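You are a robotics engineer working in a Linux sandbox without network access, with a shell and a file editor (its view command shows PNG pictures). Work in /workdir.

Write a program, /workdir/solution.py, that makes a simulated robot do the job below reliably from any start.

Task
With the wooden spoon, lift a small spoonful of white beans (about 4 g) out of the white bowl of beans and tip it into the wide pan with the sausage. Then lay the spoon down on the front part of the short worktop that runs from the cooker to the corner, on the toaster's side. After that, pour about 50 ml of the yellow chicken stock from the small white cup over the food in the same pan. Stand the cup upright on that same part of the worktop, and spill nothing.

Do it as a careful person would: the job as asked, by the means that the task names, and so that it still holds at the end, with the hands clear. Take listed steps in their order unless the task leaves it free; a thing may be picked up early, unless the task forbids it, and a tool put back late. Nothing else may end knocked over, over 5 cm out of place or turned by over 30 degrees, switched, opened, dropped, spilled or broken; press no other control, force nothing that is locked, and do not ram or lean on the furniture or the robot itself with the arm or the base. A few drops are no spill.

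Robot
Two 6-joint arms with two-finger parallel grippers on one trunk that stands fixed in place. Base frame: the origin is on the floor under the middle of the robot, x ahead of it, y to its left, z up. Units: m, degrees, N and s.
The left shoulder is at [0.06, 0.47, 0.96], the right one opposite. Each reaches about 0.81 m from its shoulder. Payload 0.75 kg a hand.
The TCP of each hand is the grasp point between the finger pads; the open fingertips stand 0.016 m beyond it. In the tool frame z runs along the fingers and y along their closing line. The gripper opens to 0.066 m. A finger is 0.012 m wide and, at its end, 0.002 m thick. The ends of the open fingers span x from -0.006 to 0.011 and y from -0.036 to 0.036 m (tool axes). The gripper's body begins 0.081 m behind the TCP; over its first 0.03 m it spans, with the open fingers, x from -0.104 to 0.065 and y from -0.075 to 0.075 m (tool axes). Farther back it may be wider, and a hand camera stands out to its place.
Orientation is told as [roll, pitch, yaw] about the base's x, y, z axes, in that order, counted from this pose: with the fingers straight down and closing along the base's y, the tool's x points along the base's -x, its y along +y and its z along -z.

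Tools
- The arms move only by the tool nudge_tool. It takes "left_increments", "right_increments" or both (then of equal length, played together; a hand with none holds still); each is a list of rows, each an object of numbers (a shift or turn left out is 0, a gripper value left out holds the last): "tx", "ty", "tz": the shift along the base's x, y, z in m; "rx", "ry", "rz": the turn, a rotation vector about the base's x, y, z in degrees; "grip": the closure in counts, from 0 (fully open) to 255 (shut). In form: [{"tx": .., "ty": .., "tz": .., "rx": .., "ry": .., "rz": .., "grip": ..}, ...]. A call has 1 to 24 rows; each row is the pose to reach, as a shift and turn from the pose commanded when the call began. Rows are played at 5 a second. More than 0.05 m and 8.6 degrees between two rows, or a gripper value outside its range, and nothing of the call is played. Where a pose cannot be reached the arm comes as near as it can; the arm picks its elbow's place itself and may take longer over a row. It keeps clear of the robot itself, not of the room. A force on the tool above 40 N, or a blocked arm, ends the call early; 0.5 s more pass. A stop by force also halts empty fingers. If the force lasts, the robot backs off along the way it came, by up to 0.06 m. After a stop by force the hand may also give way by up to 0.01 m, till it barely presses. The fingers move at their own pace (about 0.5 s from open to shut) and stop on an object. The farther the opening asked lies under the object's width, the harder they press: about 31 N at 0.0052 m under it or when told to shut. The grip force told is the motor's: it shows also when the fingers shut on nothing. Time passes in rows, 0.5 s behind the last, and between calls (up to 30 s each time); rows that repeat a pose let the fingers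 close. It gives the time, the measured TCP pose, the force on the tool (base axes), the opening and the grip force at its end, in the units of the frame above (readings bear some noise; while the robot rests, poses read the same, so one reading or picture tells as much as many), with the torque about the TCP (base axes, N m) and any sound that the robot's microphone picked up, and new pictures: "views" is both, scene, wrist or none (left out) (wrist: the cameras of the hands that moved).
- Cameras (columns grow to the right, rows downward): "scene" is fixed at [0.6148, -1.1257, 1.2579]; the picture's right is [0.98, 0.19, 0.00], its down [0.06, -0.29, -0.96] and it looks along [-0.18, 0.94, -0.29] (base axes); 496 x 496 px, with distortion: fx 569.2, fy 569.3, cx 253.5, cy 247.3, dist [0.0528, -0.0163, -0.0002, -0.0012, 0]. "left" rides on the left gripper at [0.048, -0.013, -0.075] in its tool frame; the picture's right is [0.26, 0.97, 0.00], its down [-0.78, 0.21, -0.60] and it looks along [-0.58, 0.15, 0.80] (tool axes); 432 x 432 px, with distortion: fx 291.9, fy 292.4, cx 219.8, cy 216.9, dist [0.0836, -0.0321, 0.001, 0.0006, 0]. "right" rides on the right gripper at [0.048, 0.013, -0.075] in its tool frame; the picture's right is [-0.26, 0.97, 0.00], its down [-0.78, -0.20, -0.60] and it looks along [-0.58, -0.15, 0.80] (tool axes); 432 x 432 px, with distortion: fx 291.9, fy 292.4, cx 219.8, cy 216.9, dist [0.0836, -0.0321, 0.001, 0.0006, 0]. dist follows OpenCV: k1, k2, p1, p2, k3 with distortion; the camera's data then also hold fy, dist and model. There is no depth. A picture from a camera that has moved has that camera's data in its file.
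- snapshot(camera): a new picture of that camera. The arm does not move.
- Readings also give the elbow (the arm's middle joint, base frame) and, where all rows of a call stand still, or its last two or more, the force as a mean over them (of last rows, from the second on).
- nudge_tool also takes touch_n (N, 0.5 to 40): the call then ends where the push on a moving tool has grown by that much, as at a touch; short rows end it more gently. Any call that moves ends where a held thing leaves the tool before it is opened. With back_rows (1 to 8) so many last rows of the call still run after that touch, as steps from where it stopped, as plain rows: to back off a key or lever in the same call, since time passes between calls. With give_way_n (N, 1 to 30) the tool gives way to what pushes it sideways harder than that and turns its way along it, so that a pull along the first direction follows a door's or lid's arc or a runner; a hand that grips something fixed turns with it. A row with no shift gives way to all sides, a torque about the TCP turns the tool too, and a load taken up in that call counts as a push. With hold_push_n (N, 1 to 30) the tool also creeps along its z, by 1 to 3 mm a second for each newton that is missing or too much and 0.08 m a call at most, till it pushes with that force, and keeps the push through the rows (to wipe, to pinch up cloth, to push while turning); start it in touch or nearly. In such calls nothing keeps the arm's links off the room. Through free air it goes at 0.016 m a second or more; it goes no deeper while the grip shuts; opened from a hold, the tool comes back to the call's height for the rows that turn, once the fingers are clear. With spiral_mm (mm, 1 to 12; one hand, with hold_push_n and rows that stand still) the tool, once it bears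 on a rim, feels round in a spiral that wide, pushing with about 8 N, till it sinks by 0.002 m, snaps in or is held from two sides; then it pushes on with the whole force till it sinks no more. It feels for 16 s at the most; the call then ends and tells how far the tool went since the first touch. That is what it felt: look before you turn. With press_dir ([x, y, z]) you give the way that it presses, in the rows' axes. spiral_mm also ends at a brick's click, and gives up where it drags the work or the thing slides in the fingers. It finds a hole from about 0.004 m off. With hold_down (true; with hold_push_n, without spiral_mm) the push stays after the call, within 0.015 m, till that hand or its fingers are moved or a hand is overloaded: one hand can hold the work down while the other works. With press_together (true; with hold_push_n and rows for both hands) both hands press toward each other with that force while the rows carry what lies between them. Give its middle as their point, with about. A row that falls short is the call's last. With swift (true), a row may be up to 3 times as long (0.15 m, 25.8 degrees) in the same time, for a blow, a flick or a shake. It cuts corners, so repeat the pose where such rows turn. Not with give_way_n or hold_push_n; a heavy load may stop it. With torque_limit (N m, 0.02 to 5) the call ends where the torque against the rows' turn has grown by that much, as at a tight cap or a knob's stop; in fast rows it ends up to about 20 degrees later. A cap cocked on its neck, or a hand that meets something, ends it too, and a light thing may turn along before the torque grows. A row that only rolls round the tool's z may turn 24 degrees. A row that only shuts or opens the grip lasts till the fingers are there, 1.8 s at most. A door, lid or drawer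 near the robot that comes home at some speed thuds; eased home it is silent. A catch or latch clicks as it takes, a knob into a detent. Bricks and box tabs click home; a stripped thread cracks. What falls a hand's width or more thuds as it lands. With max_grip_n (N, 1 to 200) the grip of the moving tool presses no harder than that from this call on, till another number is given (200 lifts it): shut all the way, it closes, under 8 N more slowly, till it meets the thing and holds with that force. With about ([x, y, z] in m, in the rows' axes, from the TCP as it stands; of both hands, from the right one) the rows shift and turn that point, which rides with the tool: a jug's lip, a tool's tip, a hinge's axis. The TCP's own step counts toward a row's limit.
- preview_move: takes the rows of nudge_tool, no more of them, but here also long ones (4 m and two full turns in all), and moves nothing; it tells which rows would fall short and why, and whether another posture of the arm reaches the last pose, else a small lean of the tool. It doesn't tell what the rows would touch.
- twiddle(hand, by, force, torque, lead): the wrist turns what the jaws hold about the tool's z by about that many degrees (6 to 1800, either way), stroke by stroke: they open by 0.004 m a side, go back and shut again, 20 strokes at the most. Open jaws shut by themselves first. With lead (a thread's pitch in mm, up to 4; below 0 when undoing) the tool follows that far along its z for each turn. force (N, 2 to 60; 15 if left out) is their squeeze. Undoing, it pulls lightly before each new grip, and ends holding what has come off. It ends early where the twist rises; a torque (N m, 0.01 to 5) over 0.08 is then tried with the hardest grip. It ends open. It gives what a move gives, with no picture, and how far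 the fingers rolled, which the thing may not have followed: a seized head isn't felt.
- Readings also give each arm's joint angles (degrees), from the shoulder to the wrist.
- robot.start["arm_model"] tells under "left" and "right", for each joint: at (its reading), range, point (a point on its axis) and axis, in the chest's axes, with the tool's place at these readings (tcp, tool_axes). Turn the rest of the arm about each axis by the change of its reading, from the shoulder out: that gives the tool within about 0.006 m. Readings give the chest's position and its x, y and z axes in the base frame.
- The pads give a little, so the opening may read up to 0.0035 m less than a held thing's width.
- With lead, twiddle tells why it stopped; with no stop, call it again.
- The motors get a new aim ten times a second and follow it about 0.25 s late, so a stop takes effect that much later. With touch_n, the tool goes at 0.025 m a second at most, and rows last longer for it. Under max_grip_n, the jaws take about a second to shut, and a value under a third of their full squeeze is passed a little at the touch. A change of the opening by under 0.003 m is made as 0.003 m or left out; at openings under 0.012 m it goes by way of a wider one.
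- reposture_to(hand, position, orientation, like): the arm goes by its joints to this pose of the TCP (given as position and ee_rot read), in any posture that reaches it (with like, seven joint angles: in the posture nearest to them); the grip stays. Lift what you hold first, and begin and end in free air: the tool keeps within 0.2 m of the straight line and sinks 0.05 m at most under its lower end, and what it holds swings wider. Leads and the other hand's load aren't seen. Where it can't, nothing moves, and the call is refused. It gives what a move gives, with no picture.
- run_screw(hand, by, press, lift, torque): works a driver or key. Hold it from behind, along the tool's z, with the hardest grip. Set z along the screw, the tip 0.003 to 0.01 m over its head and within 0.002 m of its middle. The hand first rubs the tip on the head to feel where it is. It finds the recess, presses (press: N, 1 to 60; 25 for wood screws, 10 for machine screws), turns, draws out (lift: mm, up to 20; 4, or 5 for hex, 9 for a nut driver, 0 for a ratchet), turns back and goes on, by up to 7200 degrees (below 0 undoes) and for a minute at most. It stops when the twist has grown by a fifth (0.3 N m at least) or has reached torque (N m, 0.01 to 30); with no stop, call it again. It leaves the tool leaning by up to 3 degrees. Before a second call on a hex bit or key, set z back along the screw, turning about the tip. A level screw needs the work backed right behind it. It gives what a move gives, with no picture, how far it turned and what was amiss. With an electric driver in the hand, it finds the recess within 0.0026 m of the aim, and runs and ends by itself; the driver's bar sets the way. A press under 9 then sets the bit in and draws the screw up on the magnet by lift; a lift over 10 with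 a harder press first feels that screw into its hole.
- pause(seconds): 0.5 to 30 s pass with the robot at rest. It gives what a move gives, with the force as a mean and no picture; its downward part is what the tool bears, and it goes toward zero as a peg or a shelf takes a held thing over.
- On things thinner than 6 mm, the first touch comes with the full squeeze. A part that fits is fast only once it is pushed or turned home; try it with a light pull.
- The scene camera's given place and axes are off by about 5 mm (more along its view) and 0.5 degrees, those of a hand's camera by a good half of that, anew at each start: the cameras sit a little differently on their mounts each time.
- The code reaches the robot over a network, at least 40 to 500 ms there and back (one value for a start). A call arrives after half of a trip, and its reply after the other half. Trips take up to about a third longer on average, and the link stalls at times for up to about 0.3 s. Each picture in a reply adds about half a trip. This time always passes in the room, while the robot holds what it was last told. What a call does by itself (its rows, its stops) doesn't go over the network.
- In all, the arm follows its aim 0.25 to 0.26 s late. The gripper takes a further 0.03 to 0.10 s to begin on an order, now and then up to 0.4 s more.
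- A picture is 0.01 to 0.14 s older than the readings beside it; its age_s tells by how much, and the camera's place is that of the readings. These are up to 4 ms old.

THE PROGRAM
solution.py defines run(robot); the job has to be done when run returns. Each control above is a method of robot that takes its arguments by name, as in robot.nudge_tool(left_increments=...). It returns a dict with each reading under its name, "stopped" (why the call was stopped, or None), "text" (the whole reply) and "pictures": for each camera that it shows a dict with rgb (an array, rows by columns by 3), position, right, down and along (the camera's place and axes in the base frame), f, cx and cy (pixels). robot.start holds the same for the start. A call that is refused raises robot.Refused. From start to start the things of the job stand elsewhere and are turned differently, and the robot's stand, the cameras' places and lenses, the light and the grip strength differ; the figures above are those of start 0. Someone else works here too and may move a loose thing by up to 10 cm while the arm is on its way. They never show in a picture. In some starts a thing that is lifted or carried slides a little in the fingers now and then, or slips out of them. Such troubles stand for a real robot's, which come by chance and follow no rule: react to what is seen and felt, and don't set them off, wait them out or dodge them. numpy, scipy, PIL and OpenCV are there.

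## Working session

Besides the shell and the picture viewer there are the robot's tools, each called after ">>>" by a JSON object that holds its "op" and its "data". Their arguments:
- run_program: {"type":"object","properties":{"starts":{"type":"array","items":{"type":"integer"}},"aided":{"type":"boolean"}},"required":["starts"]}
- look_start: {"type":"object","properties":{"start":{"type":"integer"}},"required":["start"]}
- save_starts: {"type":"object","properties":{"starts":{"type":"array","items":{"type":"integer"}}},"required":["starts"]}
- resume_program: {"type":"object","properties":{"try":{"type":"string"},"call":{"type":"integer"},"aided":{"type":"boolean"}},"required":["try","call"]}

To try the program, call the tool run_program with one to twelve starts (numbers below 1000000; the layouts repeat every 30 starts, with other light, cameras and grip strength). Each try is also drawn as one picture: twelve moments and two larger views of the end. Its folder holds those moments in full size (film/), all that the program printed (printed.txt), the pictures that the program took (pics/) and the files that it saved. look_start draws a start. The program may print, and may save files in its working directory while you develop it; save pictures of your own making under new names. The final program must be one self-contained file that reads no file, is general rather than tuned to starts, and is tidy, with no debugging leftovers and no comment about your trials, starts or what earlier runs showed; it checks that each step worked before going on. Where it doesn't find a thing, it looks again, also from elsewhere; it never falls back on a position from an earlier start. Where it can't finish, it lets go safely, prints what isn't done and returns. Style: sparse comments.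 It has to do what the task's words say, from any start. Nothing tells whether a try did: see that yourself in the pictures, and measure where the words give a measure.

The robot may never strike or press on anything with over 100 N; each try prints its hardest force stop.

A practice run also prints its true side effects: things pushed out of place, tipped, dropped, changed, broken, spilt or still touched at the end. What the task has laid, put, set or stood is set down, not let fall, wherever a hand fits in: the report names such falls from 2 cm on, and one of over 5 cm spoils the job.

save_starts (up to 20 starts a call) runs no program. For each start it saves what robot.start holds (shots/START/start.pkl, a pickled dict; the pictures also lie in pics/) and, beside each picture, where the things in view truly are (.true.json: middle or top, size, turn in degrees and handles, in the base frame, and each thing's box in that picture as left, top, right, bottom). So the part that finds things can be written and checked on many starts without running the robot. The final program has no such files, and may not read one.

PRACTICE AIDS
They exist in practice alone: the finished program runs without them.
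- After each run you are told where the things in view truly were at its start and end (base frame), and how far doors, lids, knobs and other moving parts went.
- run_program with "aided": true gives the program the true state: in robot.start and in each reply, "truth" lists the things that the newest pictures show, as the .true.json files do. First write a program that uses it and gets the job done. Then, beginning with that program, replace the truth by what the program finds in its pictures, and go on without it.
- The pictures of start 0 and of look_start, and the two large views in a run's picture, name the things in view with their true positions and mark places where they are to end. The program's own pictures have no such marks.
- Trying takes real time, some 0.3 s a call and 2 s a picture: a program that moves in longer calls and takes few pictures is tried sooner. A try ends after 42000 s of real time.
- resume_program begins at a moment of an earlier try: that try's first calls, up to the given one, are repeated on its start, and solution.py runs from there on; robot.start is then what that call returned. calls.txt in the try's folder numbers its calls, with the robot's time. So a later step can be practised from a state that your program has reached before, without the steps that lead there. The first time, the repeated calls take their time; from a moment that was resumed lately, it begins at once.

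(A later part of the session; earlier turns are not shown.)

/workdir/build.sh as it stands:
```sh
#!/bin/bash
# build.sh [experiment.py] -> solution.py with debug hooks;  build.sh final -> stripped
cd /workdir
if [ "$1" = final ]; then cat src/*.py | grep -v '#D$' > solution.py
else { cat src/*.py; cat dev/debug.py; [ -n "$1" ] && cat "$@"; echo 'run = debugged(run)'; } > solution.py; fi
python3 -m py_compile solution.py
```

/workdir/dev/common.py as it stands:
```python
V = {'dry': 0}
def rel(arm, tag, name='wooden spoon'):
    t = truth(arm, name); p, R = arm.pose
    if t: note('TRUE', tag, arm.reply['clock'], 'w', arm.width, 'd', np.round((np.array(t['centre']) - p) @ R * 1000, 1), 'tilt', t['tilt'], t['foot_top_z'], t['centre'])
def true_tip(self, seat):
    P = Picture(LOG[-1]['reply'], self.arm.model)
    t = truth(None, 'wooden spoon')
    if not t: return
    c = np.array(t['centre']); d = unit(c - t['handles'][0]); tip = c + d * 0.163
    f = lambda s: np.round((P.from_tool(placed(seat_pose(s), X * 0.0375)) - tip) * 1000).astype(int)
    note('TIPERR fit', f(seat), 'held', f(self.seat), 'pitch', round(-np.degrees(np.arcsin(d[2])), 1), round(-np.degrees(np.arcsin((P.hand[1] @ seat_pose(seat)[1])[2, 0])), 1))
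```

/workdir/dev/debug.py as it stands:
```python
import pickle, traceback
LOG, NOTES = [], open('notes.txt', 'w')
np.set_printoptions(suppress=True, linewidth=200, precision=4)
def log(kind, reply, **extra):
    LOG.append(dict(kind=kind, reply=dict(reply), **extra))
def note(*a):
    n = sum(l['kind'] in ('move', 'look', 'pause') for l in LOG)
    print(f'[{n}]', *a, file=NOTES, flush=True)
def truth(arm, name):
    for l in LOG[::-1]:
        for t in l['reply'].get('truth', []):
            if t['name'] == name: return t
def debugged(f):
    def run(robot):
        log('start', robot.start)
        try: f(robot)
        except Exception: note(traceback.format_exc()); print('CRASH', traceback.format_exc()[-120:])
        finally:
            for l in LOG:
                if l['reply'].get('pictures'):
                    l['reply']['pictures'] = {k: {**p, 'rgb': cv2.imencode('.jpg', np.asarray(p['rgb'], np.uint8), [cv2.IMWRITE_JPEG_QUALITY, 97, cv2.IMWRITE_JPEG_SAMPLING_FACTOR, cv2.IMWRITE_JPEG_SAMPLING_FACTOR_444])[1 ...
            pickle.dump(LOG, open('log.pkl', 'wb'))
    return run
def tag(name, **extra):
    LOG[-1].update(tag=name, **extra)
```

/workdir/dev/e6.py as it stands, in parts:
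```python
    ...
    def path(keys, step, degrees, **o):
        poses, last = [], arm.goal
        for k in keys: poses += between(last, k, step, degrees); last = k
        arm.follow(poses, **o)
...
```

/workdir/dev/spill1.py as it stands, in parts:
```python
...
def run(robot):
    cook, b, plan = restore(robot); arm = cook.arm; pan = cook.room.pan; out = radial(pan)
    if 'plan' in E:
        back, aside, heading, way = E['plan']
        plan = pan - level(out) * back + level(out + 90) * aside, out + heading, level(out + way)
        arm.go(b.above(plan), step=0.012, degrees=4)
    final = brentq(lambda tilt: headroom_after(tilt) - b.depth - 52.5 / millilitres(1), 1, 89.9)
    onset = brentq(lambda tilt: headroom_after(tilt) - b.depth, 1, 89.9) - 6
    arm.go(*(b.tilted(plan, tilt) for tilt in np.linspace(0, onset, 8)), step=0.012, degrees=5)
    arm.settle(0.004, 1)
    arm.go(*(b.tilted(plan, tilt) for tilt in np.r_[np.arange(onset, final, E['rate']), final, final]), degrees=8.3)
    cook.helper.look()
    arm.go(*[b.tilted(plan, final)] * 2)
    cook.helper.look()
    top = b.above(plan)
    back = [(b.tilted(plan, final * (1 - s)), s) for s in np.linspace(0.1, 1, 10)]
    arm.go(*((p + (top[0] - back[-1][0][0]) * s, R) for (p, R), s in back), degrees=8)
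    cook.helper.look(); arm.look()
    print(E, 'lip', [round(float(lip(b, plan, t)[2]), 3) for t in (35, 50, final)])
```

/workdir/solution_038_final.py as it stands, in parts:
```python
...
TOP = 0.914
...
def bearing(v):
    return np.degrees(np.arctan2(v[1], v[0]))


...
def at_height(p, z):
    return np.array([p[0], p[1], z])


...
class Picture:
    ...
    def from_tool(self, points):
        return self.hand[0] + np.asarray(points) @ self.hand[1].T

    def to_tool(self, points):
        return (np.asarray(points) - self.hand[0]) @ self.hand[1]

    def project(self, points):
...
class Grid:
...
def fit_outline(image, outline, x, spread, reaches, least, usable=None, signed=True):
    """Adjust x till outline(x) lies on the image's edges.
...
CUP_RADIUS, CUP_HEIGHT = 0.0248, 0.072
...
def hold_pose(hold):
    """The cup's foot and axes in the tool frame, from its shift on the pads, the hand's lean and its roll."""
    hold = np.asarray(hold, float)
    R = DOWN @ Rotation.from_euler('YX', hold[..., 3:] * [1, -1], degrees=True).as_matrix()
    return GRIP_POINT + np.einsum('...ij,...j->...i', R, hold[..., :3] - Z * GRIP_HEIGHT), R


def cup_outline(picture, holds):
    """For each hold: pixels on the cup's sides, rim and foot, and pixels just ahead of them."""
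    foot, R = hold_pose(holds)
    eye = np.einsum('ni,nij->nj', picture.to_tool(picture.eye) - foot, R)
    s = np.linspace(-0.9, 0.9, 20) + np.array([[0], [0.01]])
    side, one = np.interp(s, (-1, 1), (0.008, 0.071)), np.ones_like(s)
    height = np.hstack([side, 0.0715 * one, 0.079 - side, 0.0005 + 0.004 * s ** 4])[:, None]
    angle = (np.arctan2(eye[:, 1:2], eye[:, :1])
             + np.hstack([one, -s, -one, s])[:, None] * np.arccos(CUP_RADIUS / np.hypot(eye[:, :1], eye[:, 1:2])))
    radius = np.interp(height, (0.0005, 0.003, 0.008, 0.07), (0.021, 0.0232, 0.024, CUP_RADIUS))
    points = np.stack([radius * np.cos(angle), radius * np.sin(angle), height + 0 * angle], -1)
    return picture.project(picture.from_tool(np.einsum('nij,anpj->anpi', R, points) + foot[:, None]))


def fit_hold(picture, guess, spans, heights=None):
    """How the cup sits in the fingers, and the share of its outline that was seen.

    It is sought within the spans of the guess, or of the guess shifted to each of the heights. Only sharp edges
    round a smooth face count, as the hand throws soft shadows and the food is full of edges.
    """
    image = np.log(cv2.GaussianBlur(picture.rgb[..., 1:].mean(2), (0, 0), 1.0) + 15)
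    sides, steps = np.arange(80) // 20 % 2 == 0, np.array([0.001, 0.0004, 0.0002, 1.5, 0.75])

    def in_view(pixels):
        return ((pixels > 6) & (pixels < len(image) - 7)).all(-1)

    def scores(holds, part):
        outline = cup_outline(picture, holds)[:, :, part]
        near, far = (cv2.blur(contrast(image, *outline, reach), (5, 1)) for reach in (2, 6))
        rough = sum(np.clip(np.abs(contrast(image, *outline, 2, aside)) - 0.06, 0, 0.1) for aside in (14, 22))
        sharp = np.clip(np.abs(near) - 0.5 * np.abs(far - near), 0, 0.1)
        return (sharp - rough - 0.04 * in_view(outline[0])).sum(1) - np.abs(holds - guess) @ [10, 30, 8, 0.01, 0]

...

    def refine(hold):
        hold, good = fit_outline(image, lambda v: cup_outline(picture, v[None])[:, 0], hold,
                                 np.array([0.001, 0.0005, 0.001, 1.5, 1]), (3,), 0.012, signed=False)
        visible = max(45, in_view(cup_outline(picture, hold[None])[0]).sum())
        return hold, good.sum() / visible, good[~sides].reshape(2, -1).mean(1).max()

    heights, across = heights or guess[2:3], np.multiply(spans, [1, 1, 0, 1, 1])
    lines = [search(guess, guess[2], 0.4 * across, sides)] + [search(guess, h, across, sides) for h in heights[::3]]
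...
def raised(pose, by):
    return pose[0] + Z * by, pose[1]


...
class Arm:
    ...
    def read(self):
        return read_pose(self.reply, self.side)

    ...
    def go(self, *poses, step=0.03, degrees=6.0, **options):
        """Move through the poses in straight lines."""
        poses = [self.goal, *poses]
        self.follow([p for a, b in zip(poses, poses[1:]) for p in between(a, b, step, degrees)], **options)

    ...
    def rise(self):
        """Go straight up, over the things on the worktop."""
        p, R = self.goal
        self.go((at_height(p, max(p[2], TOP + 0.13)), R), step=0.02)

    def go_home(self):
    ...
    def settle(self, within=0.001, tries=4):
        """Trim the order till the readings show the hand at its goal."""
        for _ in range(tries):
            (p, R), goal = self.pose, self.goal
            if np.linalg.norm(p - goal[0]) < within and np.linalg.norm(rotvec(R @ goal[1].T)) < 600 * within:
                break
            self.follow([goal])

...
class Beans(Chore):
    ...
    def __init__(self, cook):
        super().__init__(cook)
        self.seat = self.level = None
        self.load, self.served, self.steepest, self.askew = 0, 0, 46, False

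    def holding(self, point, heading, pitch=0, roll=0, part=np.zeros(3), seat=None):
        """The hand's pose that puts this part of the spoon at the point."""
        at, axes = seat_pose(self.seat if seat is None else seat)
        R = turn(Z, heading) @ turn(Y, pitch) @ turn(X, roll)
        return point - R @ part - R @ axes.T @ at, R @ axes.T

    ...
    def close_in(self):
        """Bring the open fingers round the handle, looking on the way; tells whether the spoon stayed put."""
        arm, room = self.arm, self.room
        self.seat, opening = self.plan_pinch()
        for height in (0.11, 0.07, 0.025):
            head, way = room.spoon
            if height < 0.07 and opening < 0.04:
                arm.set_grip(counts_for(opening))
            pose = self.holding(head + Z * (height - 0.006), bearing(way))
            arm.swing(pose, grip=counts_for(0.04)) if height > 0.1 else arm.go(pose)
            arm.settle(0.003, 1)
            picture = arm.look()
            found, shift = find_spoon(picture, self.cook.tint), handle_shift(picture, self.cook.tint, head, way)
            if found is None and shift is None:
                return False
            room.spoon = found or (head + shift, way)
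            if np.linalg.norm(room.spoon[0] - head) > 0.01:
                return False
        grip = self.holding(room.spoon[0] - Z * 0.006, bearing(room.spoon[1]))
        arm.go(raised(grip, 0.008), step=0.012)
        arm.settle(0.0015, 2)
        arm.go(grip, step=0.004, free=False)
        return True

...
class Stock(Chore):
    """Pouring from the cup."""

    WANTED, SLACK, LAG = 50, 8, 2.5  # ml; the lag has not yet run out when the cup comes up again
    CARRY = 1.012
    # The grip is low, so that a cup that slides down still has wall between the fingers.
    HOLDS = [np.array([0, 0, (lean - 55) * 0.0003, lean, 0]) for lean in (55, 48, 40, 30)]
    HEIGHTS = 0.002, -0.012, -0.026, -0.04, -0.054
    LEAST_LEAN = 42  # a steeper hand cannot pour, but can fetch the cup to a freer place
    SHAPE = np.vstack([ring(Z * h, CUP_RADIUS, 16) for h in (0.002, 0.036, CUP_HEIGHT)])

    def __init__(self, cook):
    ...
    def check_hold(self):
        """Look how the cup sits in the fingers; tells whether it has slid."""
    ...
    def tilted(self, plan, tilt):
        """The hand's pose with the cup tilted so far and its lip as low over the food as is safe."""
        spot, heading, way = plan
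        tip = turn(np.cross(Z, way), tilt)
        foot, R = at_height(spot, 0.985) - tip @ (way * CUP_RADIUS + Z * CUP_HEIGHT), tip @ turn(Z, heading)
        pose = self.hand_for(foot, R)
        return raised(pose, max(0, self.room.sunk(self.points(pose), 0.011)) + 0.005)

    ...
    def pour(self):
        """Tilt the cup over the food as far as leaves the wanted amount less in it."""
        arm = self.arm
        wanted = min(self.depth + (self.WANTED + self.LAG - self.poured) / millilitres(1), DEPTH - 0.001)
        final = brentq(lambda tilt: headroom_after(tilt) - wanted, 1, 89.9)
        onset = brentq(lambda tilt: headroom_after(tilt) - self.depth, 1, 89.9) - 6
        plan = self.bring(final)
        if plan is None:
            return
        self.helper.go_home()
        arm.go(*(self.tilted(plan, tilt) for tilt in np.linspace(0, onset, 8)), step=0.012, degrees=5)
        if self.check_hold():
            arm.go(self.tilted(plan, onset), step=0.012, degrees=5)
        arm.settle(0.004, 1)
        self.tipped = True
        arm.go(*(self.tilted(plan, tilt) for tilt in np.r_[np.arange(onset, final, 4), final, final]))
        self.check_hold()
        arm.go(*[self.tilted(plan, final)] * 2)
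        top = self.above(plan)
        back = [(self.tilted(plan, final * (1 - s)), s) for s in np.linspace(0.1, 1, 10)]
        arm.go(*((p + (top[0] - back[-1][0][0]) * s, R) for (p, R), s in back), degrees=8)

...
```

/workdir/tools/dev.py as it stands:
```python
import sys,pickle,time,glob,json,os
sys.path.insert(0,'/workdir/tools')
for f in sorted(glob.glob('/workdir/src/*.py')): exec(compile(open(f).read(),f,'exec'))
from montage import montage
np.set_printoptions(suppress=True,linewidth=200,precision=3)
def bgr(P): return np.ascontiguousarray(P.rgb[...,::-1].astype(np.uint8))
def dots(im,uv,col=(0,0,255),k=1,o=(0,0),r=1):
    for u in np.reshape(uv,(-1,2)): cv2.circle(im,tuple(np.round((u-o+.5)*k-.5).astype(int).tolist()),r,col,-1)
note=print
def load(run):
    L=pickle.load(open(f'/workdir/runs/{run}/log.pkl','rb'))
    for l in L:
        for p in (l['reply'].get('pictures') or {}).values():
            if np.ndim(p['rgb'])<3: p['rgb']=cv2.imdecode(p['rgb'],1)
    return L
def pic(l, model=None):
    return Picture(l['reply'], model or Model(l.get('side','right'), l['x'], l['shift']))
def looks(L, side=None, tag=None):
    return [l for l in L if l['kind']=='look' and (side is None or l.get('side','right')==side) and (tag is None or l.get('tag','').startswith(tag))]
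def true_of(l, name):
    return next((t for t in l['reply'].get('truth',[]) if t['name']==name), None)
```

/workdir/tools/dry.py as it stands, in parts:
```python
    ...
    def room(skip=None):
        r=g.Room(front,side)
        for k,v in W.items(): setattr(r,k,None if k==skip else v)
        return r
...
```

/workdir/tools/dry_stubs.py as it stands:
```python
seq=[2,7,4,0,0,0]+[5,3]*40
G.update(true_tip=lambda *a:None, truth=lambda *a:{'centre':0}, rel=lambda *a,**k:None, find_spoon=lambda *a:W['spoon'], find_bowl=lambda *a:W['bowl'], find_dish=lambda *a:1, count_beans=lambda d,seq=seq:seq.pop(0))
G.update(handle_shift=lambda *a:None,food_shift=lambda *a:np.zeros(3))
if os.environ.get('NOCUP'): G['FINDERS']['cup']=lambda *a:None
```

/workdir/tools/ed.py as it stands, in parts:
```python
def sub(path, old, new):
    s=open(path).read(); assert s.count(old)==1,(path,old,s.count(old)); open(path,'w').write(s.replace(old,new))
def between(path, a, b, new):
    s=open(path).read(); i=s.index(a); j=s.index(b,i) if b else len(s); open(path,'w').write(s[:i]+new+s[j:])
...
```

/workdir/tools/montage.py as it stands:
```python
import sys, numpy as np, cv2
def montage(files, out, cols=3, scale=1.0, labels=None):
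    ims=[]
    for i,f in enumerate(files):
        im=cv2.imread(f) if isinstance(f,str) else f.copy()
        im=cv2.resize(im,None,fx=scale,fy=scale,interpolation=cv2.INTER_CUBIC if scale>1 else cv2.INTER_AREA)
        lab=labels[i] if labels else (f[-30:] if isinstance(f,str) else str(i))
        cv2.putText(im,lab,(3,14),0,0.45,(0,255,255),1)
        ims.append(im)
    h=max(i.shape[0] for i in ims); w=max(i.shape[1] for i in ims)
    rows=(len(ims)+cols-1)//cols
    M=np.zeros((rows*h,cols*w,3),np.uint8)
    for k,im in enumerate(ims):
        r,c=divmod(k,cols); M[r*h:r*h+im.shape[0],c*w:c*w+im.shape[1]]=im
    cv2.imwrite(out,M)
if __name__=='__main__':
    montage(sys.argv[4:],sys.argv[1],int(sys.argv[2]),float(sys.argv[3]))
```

```bash
cd /workdir && cat tools/ed.py && python3 - <<'E'
exec(open('/workdir/tools/ed.py').read())
sub(U,'''    def refine(hold):
        hold, good = fit_outline(image, lambda v: cup_outline(picture, v[None])[:, 0], hold,
                                 np.array([0.001, 0.0005, 0.001, 1.5, 1]), (3,), 0.012, signed=False)
        fit_hold.good.append(good)  #D
        visible = max(45, in_view(cup_outline(picture, hold[None])[0]).sum())
        return hold, good.sum() / visible, good[~sides].reshape(2, -1).mean(1).max()
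''','''    def refine(start):
        around = cup_outline(picture, start + np.eye(6, 5) * steps).transpose(0, 2, 3, 1)
        here, slopes = around[..., 5], (around[..., :5] - around[..., 5:]) / steps
        hold, good = fit_outline(image, lambda v: here + slopes @ (v - start), start,
                                 np.array([0.001, 0.0005, 0.001, 1.5, 1]), (3,), 0.012, signed=False)
        fit_hold.good.append(good)  #D
        visible = max(45, in_view(cup_outline(picture, hold[None])[0]).sum())
        return hold, good.sum() / visible, good[~sides].reshape(2, -1).mean(1).max()
''')
E
cat > tools/holdcmp.py <<'E'
exec(open('/workdir/tools/dev.py').read())
import multiprocessing as mp
cv2.setNumThreads(1); note=lambda *a:None
O={}
for f in sorted(glob.glob('/workdir/src_bak_038/*.py')): exec(open(f).read(),O)
def one(f):
    out=[]
    for l in pickle.load(open(f,'rb')):
        if l['tag'] not in('straddle','held'): continue
        p=l['reply']['pictures']['right']; p['rgb']=cv2.imdecode(p['rgb'],1); P=pic(l); lean=np.degrees(np.arccos(-P.hand[1][2,2]))
        if l['tag']=='straddle': a=(np.array([0,0,(lean-55)*0.0003,lean,0]),(0.012,0.007,0.008,1.5,0.75)); first=True; g0=a[0]
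        elif first: a=(g0,(0.01,0.0024,0.007,3,1.5))
        else: a=(h0,(0.012,0.0004,0.007,18,0.75),Stock.HEIGHTS)
        t0=time.process_time(); ho,go=O['fit_hold'](P,*a); t1=time.process_time(); h,g=fit_hold(P,*a); t2=time.process_time()
        if l['tag']=='held' and (first or (go>.48 and (abs(ho-h0)>[.004,1,.004,4,100]).any())): h0=ho; first=False
        out.append((os.path.basename(f)[5:-4],l['n'],len(a),t1-t0,t2-t1,go,g,*((h-ho)*[1000,1000,1000,1,1])))
    return out
with mp.Pool(2) as pool: R=sum(pool.map(one,sorted(glob.glob('/workdir/sets/hold_029*')+glob.glob('/workdir/sets/hold_03*')),1),[])
A=np.array([r[2:] for r in R]); print(len(A),'t',np.median(A[A[:,0]==3,1:3],0),'dseen',np.percentile(A[:,4]-A[:,3],[0,5,50,95,100]),'dev',np.percentile(abs(A[:,5:]),[50,95,100],axis=0))
for r in R:
    if abs(r[7])>2 or abs(r[9])>1.5 or abs(r[10])>2 or (r[5]>.48)!=(r[6]>.48): print(r[0],r[1],np.round(r[5:],2))
E
OMP_NUM_THREADS=1 python3 tools/holdcmp.py
```

```text
def sub(path, old, new):
    s=open(path).read(); assert s.count(old)==1,(path,old,s.count(old)); open(path,'w').write(s.replace(old,new))
def between(path, a, b, new):
    s=open(path).read(); i=s.index(a); j=s.index(b,i) if b else len(s); open(path,'w').write(s[:i]+new+s[j:])
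import glob
C,F,H,N,U,R,A,J,B,S,M=[glob.glob(f'/workdir/src/{n}_*.py')[0] for n in (10,20,22,23,24,26,30,40,50,60,70)]
Still running in the background as job /tmp/bash_jobs.1000/1fd82518c2dd (pid 11726).
```

```bash
cd /workdir; ps aux --sort=-%cpu | head -5; cat /tmp/bash_jobs.1000/1fd82518c2dd/stdout | tail -30; ls sets/hold_029* sets/hold_03* | wc -l
```

```text
USER       PID %CPU %MEM    VSZ   RSS TTY      STAT START   TIME COMMAND
root         1  0.3  0.3  66908 14544 ?        S<Ll Jan03   5:55 /process_api --firecracker-init --addr 0.0.0.0:2024 --max-ws-buffer-size 32768 --block-local-connections --log-vsock-port 5002 --control-vsock-port 5001 --listen-vsock-port 2024 --tcp-readiness-only --auth-required
def sub(path, old, new):
    s=open(path).read(); assert s.count(old)==1,(path,old,s.count(old)); open(path,'w').write(s.replace(old,new))
def between(path, a, b, new):
    s=open(path).read(); i=s.index(a); j=s.index(b,i) if b else len(s); open(path,'w').write(s[:i]+new+s[j:])
import glob
C,F,H,N,U,R,A,J,B,S,M=[glob.glob(f'/workdir/src/{n}_*.py')[0] for n in (10,20,22,23,24,26,30,40,50,60,70)]
54
```

```bash
cd /workdir && tail -n +7 /tmp/bash_jobs.1000/1fd82518c2dd/stdout; cat > /tmp/prof.py <<'E'
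exec(open('/workdir/tools/dev.py').read())
cv2.setNumThreads(1); note=lambda *a:None
import cProfile,pstats
f=sorted(glob.glob('/workdir/sets/hold_032*'))[2]
L=[l for l in pickle.load(open(f,'rb')) if l['tag']=='held']
Ps=[]
for l in L:
    p=l['reply']['pictures']['right']; p['rgb']=cv2.imdecode(p['rgb'],1); Ps.append(pic(l))
h0,_=fit_hold(Ps[0],np.array([0,0,0,55,0.]),(0.01,0.0024,0.007,3,1.5))
pr=cProfile.Profile(); pr.enable()
for P in Ps[-5:]: fit_hold(P,h0,(0.012,0.0004,0.007,18,0.75),Stock.HEIGHTS)
pr.disable(); pstats.Stats(pr).sort_stats('cumtime').print_stats(16)
E
OMP_NUM_THREADS=1 python3 /tmp/prof.py | cut -c1-60,150- | head -5;  OMP_NUM_THREADS=1 python3 /tmp/prof.py | sed 's#/nix.*/##' | tail -20
```

```text
894 t [0.964 0.724] dseen [-0.083  0.     0.     0.015  0.065] dev [[0.006 0.001 0.006 0.008 0.002]
 [0.039 0.012 0.044 0.062 0.025]
 [0.847 0.356 2.043 1.681 0.807]]
031_start126 205 [ 0.72  0.76  0.6  -0.11 -2.04  1.34  0.21]
         1252202 function calls (1250079 primitive calls) in

   Ordered by: cumulative time
   List reduced from 235 to 16 due to restriction <16>


   ncalls  tottime  percall  cumtime  percall filename:lineno(function)
        5    0.001    0.000    4.141    0.828 /workdir/src/24_cup.py:67(fit_hold)
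       90    0.001    0.000    3.131    0.035 /workdir/src/24_cup.py:87(search)
       95    0.083    0.001    3.115    0.033 /workdir/src/24_cup.py:79(scores)
      255    0.529    0.002    2.148    0.008 /workdir/src/24_cup.py:53(cup_outline)
       80    0.003    0.000    0.990    0.012 /workdir/src/24_cup.py:91(refine)
       80    0.008    0.000    0.919    0.011 /workdir/src/10_core.py:234(fit_outline)
       80    0.001    0.000    0.887    0.011 _util.py:684(inner)
       80    0.005    0.000    0.886    0.011 least_squares.py:266(least_squares)
      765    0.001    0.000    0.829    0.001 einsumfunc.py:1057(einsum)
       80    0.001    0.000    0.829    0.010 trf.py:113(trf)
      765    0.828    0.001    0.828    0.001 {built-in method numpy._core._multiarray_umath.c_einsum}
       80    0.031    0.000    0.828    0.010 trf.py:415(trf_no_bounds)
      380    0.056    0.000    0.804    0.002 /workdir/src/10_core.py:221(contrast)
     2123    0.003    0.000    0.555    0.000 _differentiable_functions.py:739(jac)
     2123    0.023    0.000    0.546    0.000 _numdiff.py:278(approx_derivative)
     2123    0.004    0.000    0.541    0.000 _differentiable_functions.py:702(_update_jac)
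```

```bash
cd /workdir && python3 - <<'E'
exec(open('/workdir/tools/ed.py').read())
between(U,'def cup_outline','def fit_hold','''def cup_outline(picture, holds, part=slice(None)):
    """For each hold: pixels on the cup's sides, rim and foot, and pixels just ahead of them."""
    foot, R = hold_pose(holds)
    eye = np.einsum('ni,nij->nj', picture.to_tool(picture.eye) - foot, R)
    s = np.linspace(-0.9, 0.9, 20) + np.array([[0], [0.01]])
    side, one = np.interp(s, (-1, 1), (0.008, 0.071)), np.ones_like(s)
    height = np.hstack([side, 0.0715 * one, 0.079 - side, 0.0005 + 0.004 * s ** 4])[:, None, part]
    angle = (np.arctan2(eye[:, 1:2], eye[:, :1])
             + np.hstack([one, -s, -one, s])[:, None, part] * np.arccos(CUP_RADIUS / np.hypot(eye[:, :1], eye[:, 1:2])))
    radius = np.interp(height, (0.0005, 0.003, 0.008, 0.07), (0.021, 0.0232, 0.024, CUP_RADIUS))
    points = np.stack([radius * np.cos(angle), radius * np.sin(angle), height + 0 * angle], -1)
    return picture.project(points @ (picture.hand[1] @ R).swapaxes(1, 2) + picture.from_tool(foot)[:, None])


''')
sub(U,"outline = cup_outline(picture, holds)[:, :, part]","outline = cup_outline(picture, holds, part)")
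E
OMP_NUM_THREADS=1 python3 /tmp/prof.py | sed 's#/nix.*/##' | tail -20
```

```text
   ncalls  tottime  percall  cumtime  percall filename:lineno(function)
        5    0.001    0.000    2.491    0.498 /workdir/src/24_cup.py:67(fit_hold)
       90    0.015    0.000    1.526    0.017 /workdir/src/24_cup.py:87(search)
       95    0.014    0.000    1.497    0.016 /workdir/src/24_cup.py:79(scores)
       80    0.003    0.000    0.946    0.012 /workdir/src/24_cup.py:91(refine)
       80    0.008    0.000    0.886    0.011 /workdir/src/10_core.py:234(fit_outline)
       80    0.001    0.000    0.855    0.011 _util.py:684(inner)
       80    0.004    0.000    0.854    0.011 least_squares.py:266(least_squares)
       80    0.001    0.000    0.803    0.010 trf.py:113(trf)
       80    0.030    0.000    0.802    0.010 trf.py:415(trf_no_bounds)
      255    0.355    0.001    0.758    0.003 /workdir/src/24_cup.py:53(cup_outline)
      380    0.068    0.000    0.626    0.002 /workdir/src/10_core.py:221(contrast)
     2123    0.002    0.000    0.539    0.000 _differentiable_functions.py:739(jac)
     2123    0.022    0.000    0.531    0.000 _numdiff.py:278(approx_derivative)
     2123    0.003    0.000    0.526    0.000 _differentiable_functions.py:702(_update_jac)
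     2043    0.007    0.000    0.519    0.000 _differentiable_functions.py:438(__call__)
     2123    0.030    0.000    0.415    0.000 _numdiff.py:663(_dense_difference)
```

```bash
cd /workdir && python3 - <<'E'
exec(open('/workdir/tools/ed.py').read())
sub(S,"WANTED, SLACK, LAG = 50, 8, 2.5 ","WANTED, SLACK, LAG = 50, 8, 4 ")
sub(S,'''np.r_[np.arange(onset, final, 4), final, final]))
        self.check_hold()
        arm.go(*[self.tilted(plan, final)] * 2)
        rel(arm, 'final', 'small white cup')  #D
''','''np.r_[np.arange(onset, final, 4), [final] * 5]))
''')
sub(S,"for s in np.linspace(0.1, 1, 10)]","for s in np.linspace(0, 1, int(final / 8) + 2)[1:]]")
sub(A,'''        self.go((at_height(p, max(p[2], TOP + 0.13)), R), step=0.02)
''','''        if p[2] < TOP + 0.13:
            self.go((at_height(p, TOP + 0.13), R), step=0.02)
''')
sub(B,'''        self.load, self.served, self.steepest, self.askew = 0, 0, 46, False
''','''        self.load, self.served, self.steepest, self.askew = 0, 0, 46, False
        self.pinch_depth = 0.006
''')
sub(B,'''        grip = self.holding(room.spoon[0] - Z * 0.006, bearing(room.spoon[1]))
        arm.go(raised(grip, 0.008), step=0.012)
        arm.settle(0.0015, 2)
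        arm.go(grip, step=0.004, free=False)
''','''        grip = self.holding(room.spoon[0] - Z * self.pinch_depth, bearing(room.spoon[1]))
        arm.go(raised(grip, 0.008), step=0.012)
        arm.settle(0.0015, 2)
        try:
            arm.go(grip, step=0.004, free=False)
        except Trouble:
            self.pinch_depth -= 0.0015
            raise
''')
E
./build.sh dev/common.py && time OMP_NUM_THREADS=1 python3 tools/dry.py 'range(30)' '[0]' SETBACK
```

```text
30 runs 0 bad; rows 1041.0 calls 170.0
real	0m33.164s
user	1m3.361s
sys	0m0.404s
```

```bash
cd /workdir && sed -i "s#sorted(glob.glob('/workdir/sets/hold_029\*')+glob.glob('/workdir/sets/hold_03\*'))#sorted(glob.glob('/workdir/sets/hold_03[2-9]*'))#" tools/holdcmp.py && time OMP_NUM_THREADS=1 python3 tools/holdcmp.py
```

```text
587 t [1.048 0.437] dseen [-0.083  0.     0.     0.015  0.065] dev [[0.006 0.001 0.006 0.008 0.002]
 [0.038 0.014 0.036 0.062 0.035]
 [0.333 0.356 0.452 1.681 0.807]]
real	6m42.159s
user	12m0.523s
sys	0m41.056s
```

```bash
cd /workdir && ./build.sh final && grep -nE '\b(note|tag|rel|log|true_tip)\(|\bV\[|#D|traceback|pickle|open\(' solution.py | grep -v 'np\.log(' ; python3 -m pyflakes solution.py 2>/dev/null; diff solution.py solution_038_final.py; cp solution.py solution_041_final.py; cp -r src src_bak_041
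```

```text
687c687
< def cup_outline(picture, holds, part=slice(None)):
---
> def cup_outline(picture, holds):
693c693
<     height = np.hstack([side, 0.0715 * one, 0.079 - side, 0.0005 + 0.004 * s ** 4])[:, None, part]
---
>     height = np.hstack([side, 0.0715 * one, 0.079 - side, 0.0005 + 0.004 * s ** 4])[:, None]
695c695
<              + np.hstack([one, -s, -one, s])[:, None, part] * np.arccos(CUP_RADIUS / np.hypot(eye[:, :1], eye[:, 1:2])))
---
>              + np.hstack([one, -s, -one, s])[:, None] * np.arccos(CUP_RADIUS / np.hypot(eye[:, :1], eye[:, 1:2])))
698c698
<     return picture.project(points @ (picture.hand[1] @ R).swapaxes(1, 2) + picture.from_tool(foot)[:, None])
---
>     return picture.project(picture.from_tool(np.einsum('nij,anpj->anpi', R, points) + foot[:, None]))
714c714
<         outline = cup_outline(picture, holds, part)
---
>         outline = cup_outline(picture, holds)[:, :, part]
724,727c724,725
<     def refine(start):
<         around = cup_outline(picture, start + np.eye(6, 5) * steps).transpose(0, 2, 3, 1)
<         here, slopes = around[..., 5], (around[..., :5] - around[..., 5:]) / steps
<         hold, good = fit_outline(image, lambda v: here + slopes @ (v - start), start,
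---
>     def refine(hold):
>         hold, good = fit_outline(image, lambda v: cup_outline(picture, v[None])[:, 0], hold,
917,918c915
<         if p[2] < TOP + 0.13:
<             self.go((at_height(p, TOP + 0.13), R), step=0.02)
---
>         self.go((at_height(p, max(p[2], TOP + 0.13)), R), step=0.02)
1102d1098
<         self.pinch_depth = 0.006
1156c1152
<         grip = self.holding(room.spoon[0] - Z * self.pinch_depth, bearing(room.spoon[1]))
---
>         grip = self.holding(room.spoon[0] - Z * 0.006, bearing(room.spoon[1]))
1159,1163c1155
<         try:
<             arm.go(grip, step=0.004, free=False)
<         except Trouble:
<             self.pinch_depth -= 0.0015
<             raise
---
>         arm.go(grip, step=0.004, free=False)
1468c1460
<     WANTED, SLACK, LAG = 50, 8, 4  # ml; the lag has not yet run out when the cup comes up again
---
>     WANTED, SLACK, LAG = 50, 8, 2.5  # ml; the lag has not yet run out when the cup comes up again
1659c1651,1653
<         arm.go(*(self.tilted(plan, tilt) for tilt in np.r_[np.arange(onset, final, 4), [final] * 5]))
---
>         arm.go(*(self.tilted(plan, tilt) for tilt in np.r_[np.arange(onset, final, 4), final, final]))
>         self.check_hold()
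>         arm.go(*[self.tilted(plan, final)] * 2)
1661c1655
<         back = [(self.tilted(plan, final * (1 - s)), s) for s in np.linspace(0, 1, int(final / 8) + 2)[1:]]
---
>         back = [(self.tilted(plan, final * (1 - s)), s) for s in np.linspace(0.1, 1, 10)]
```

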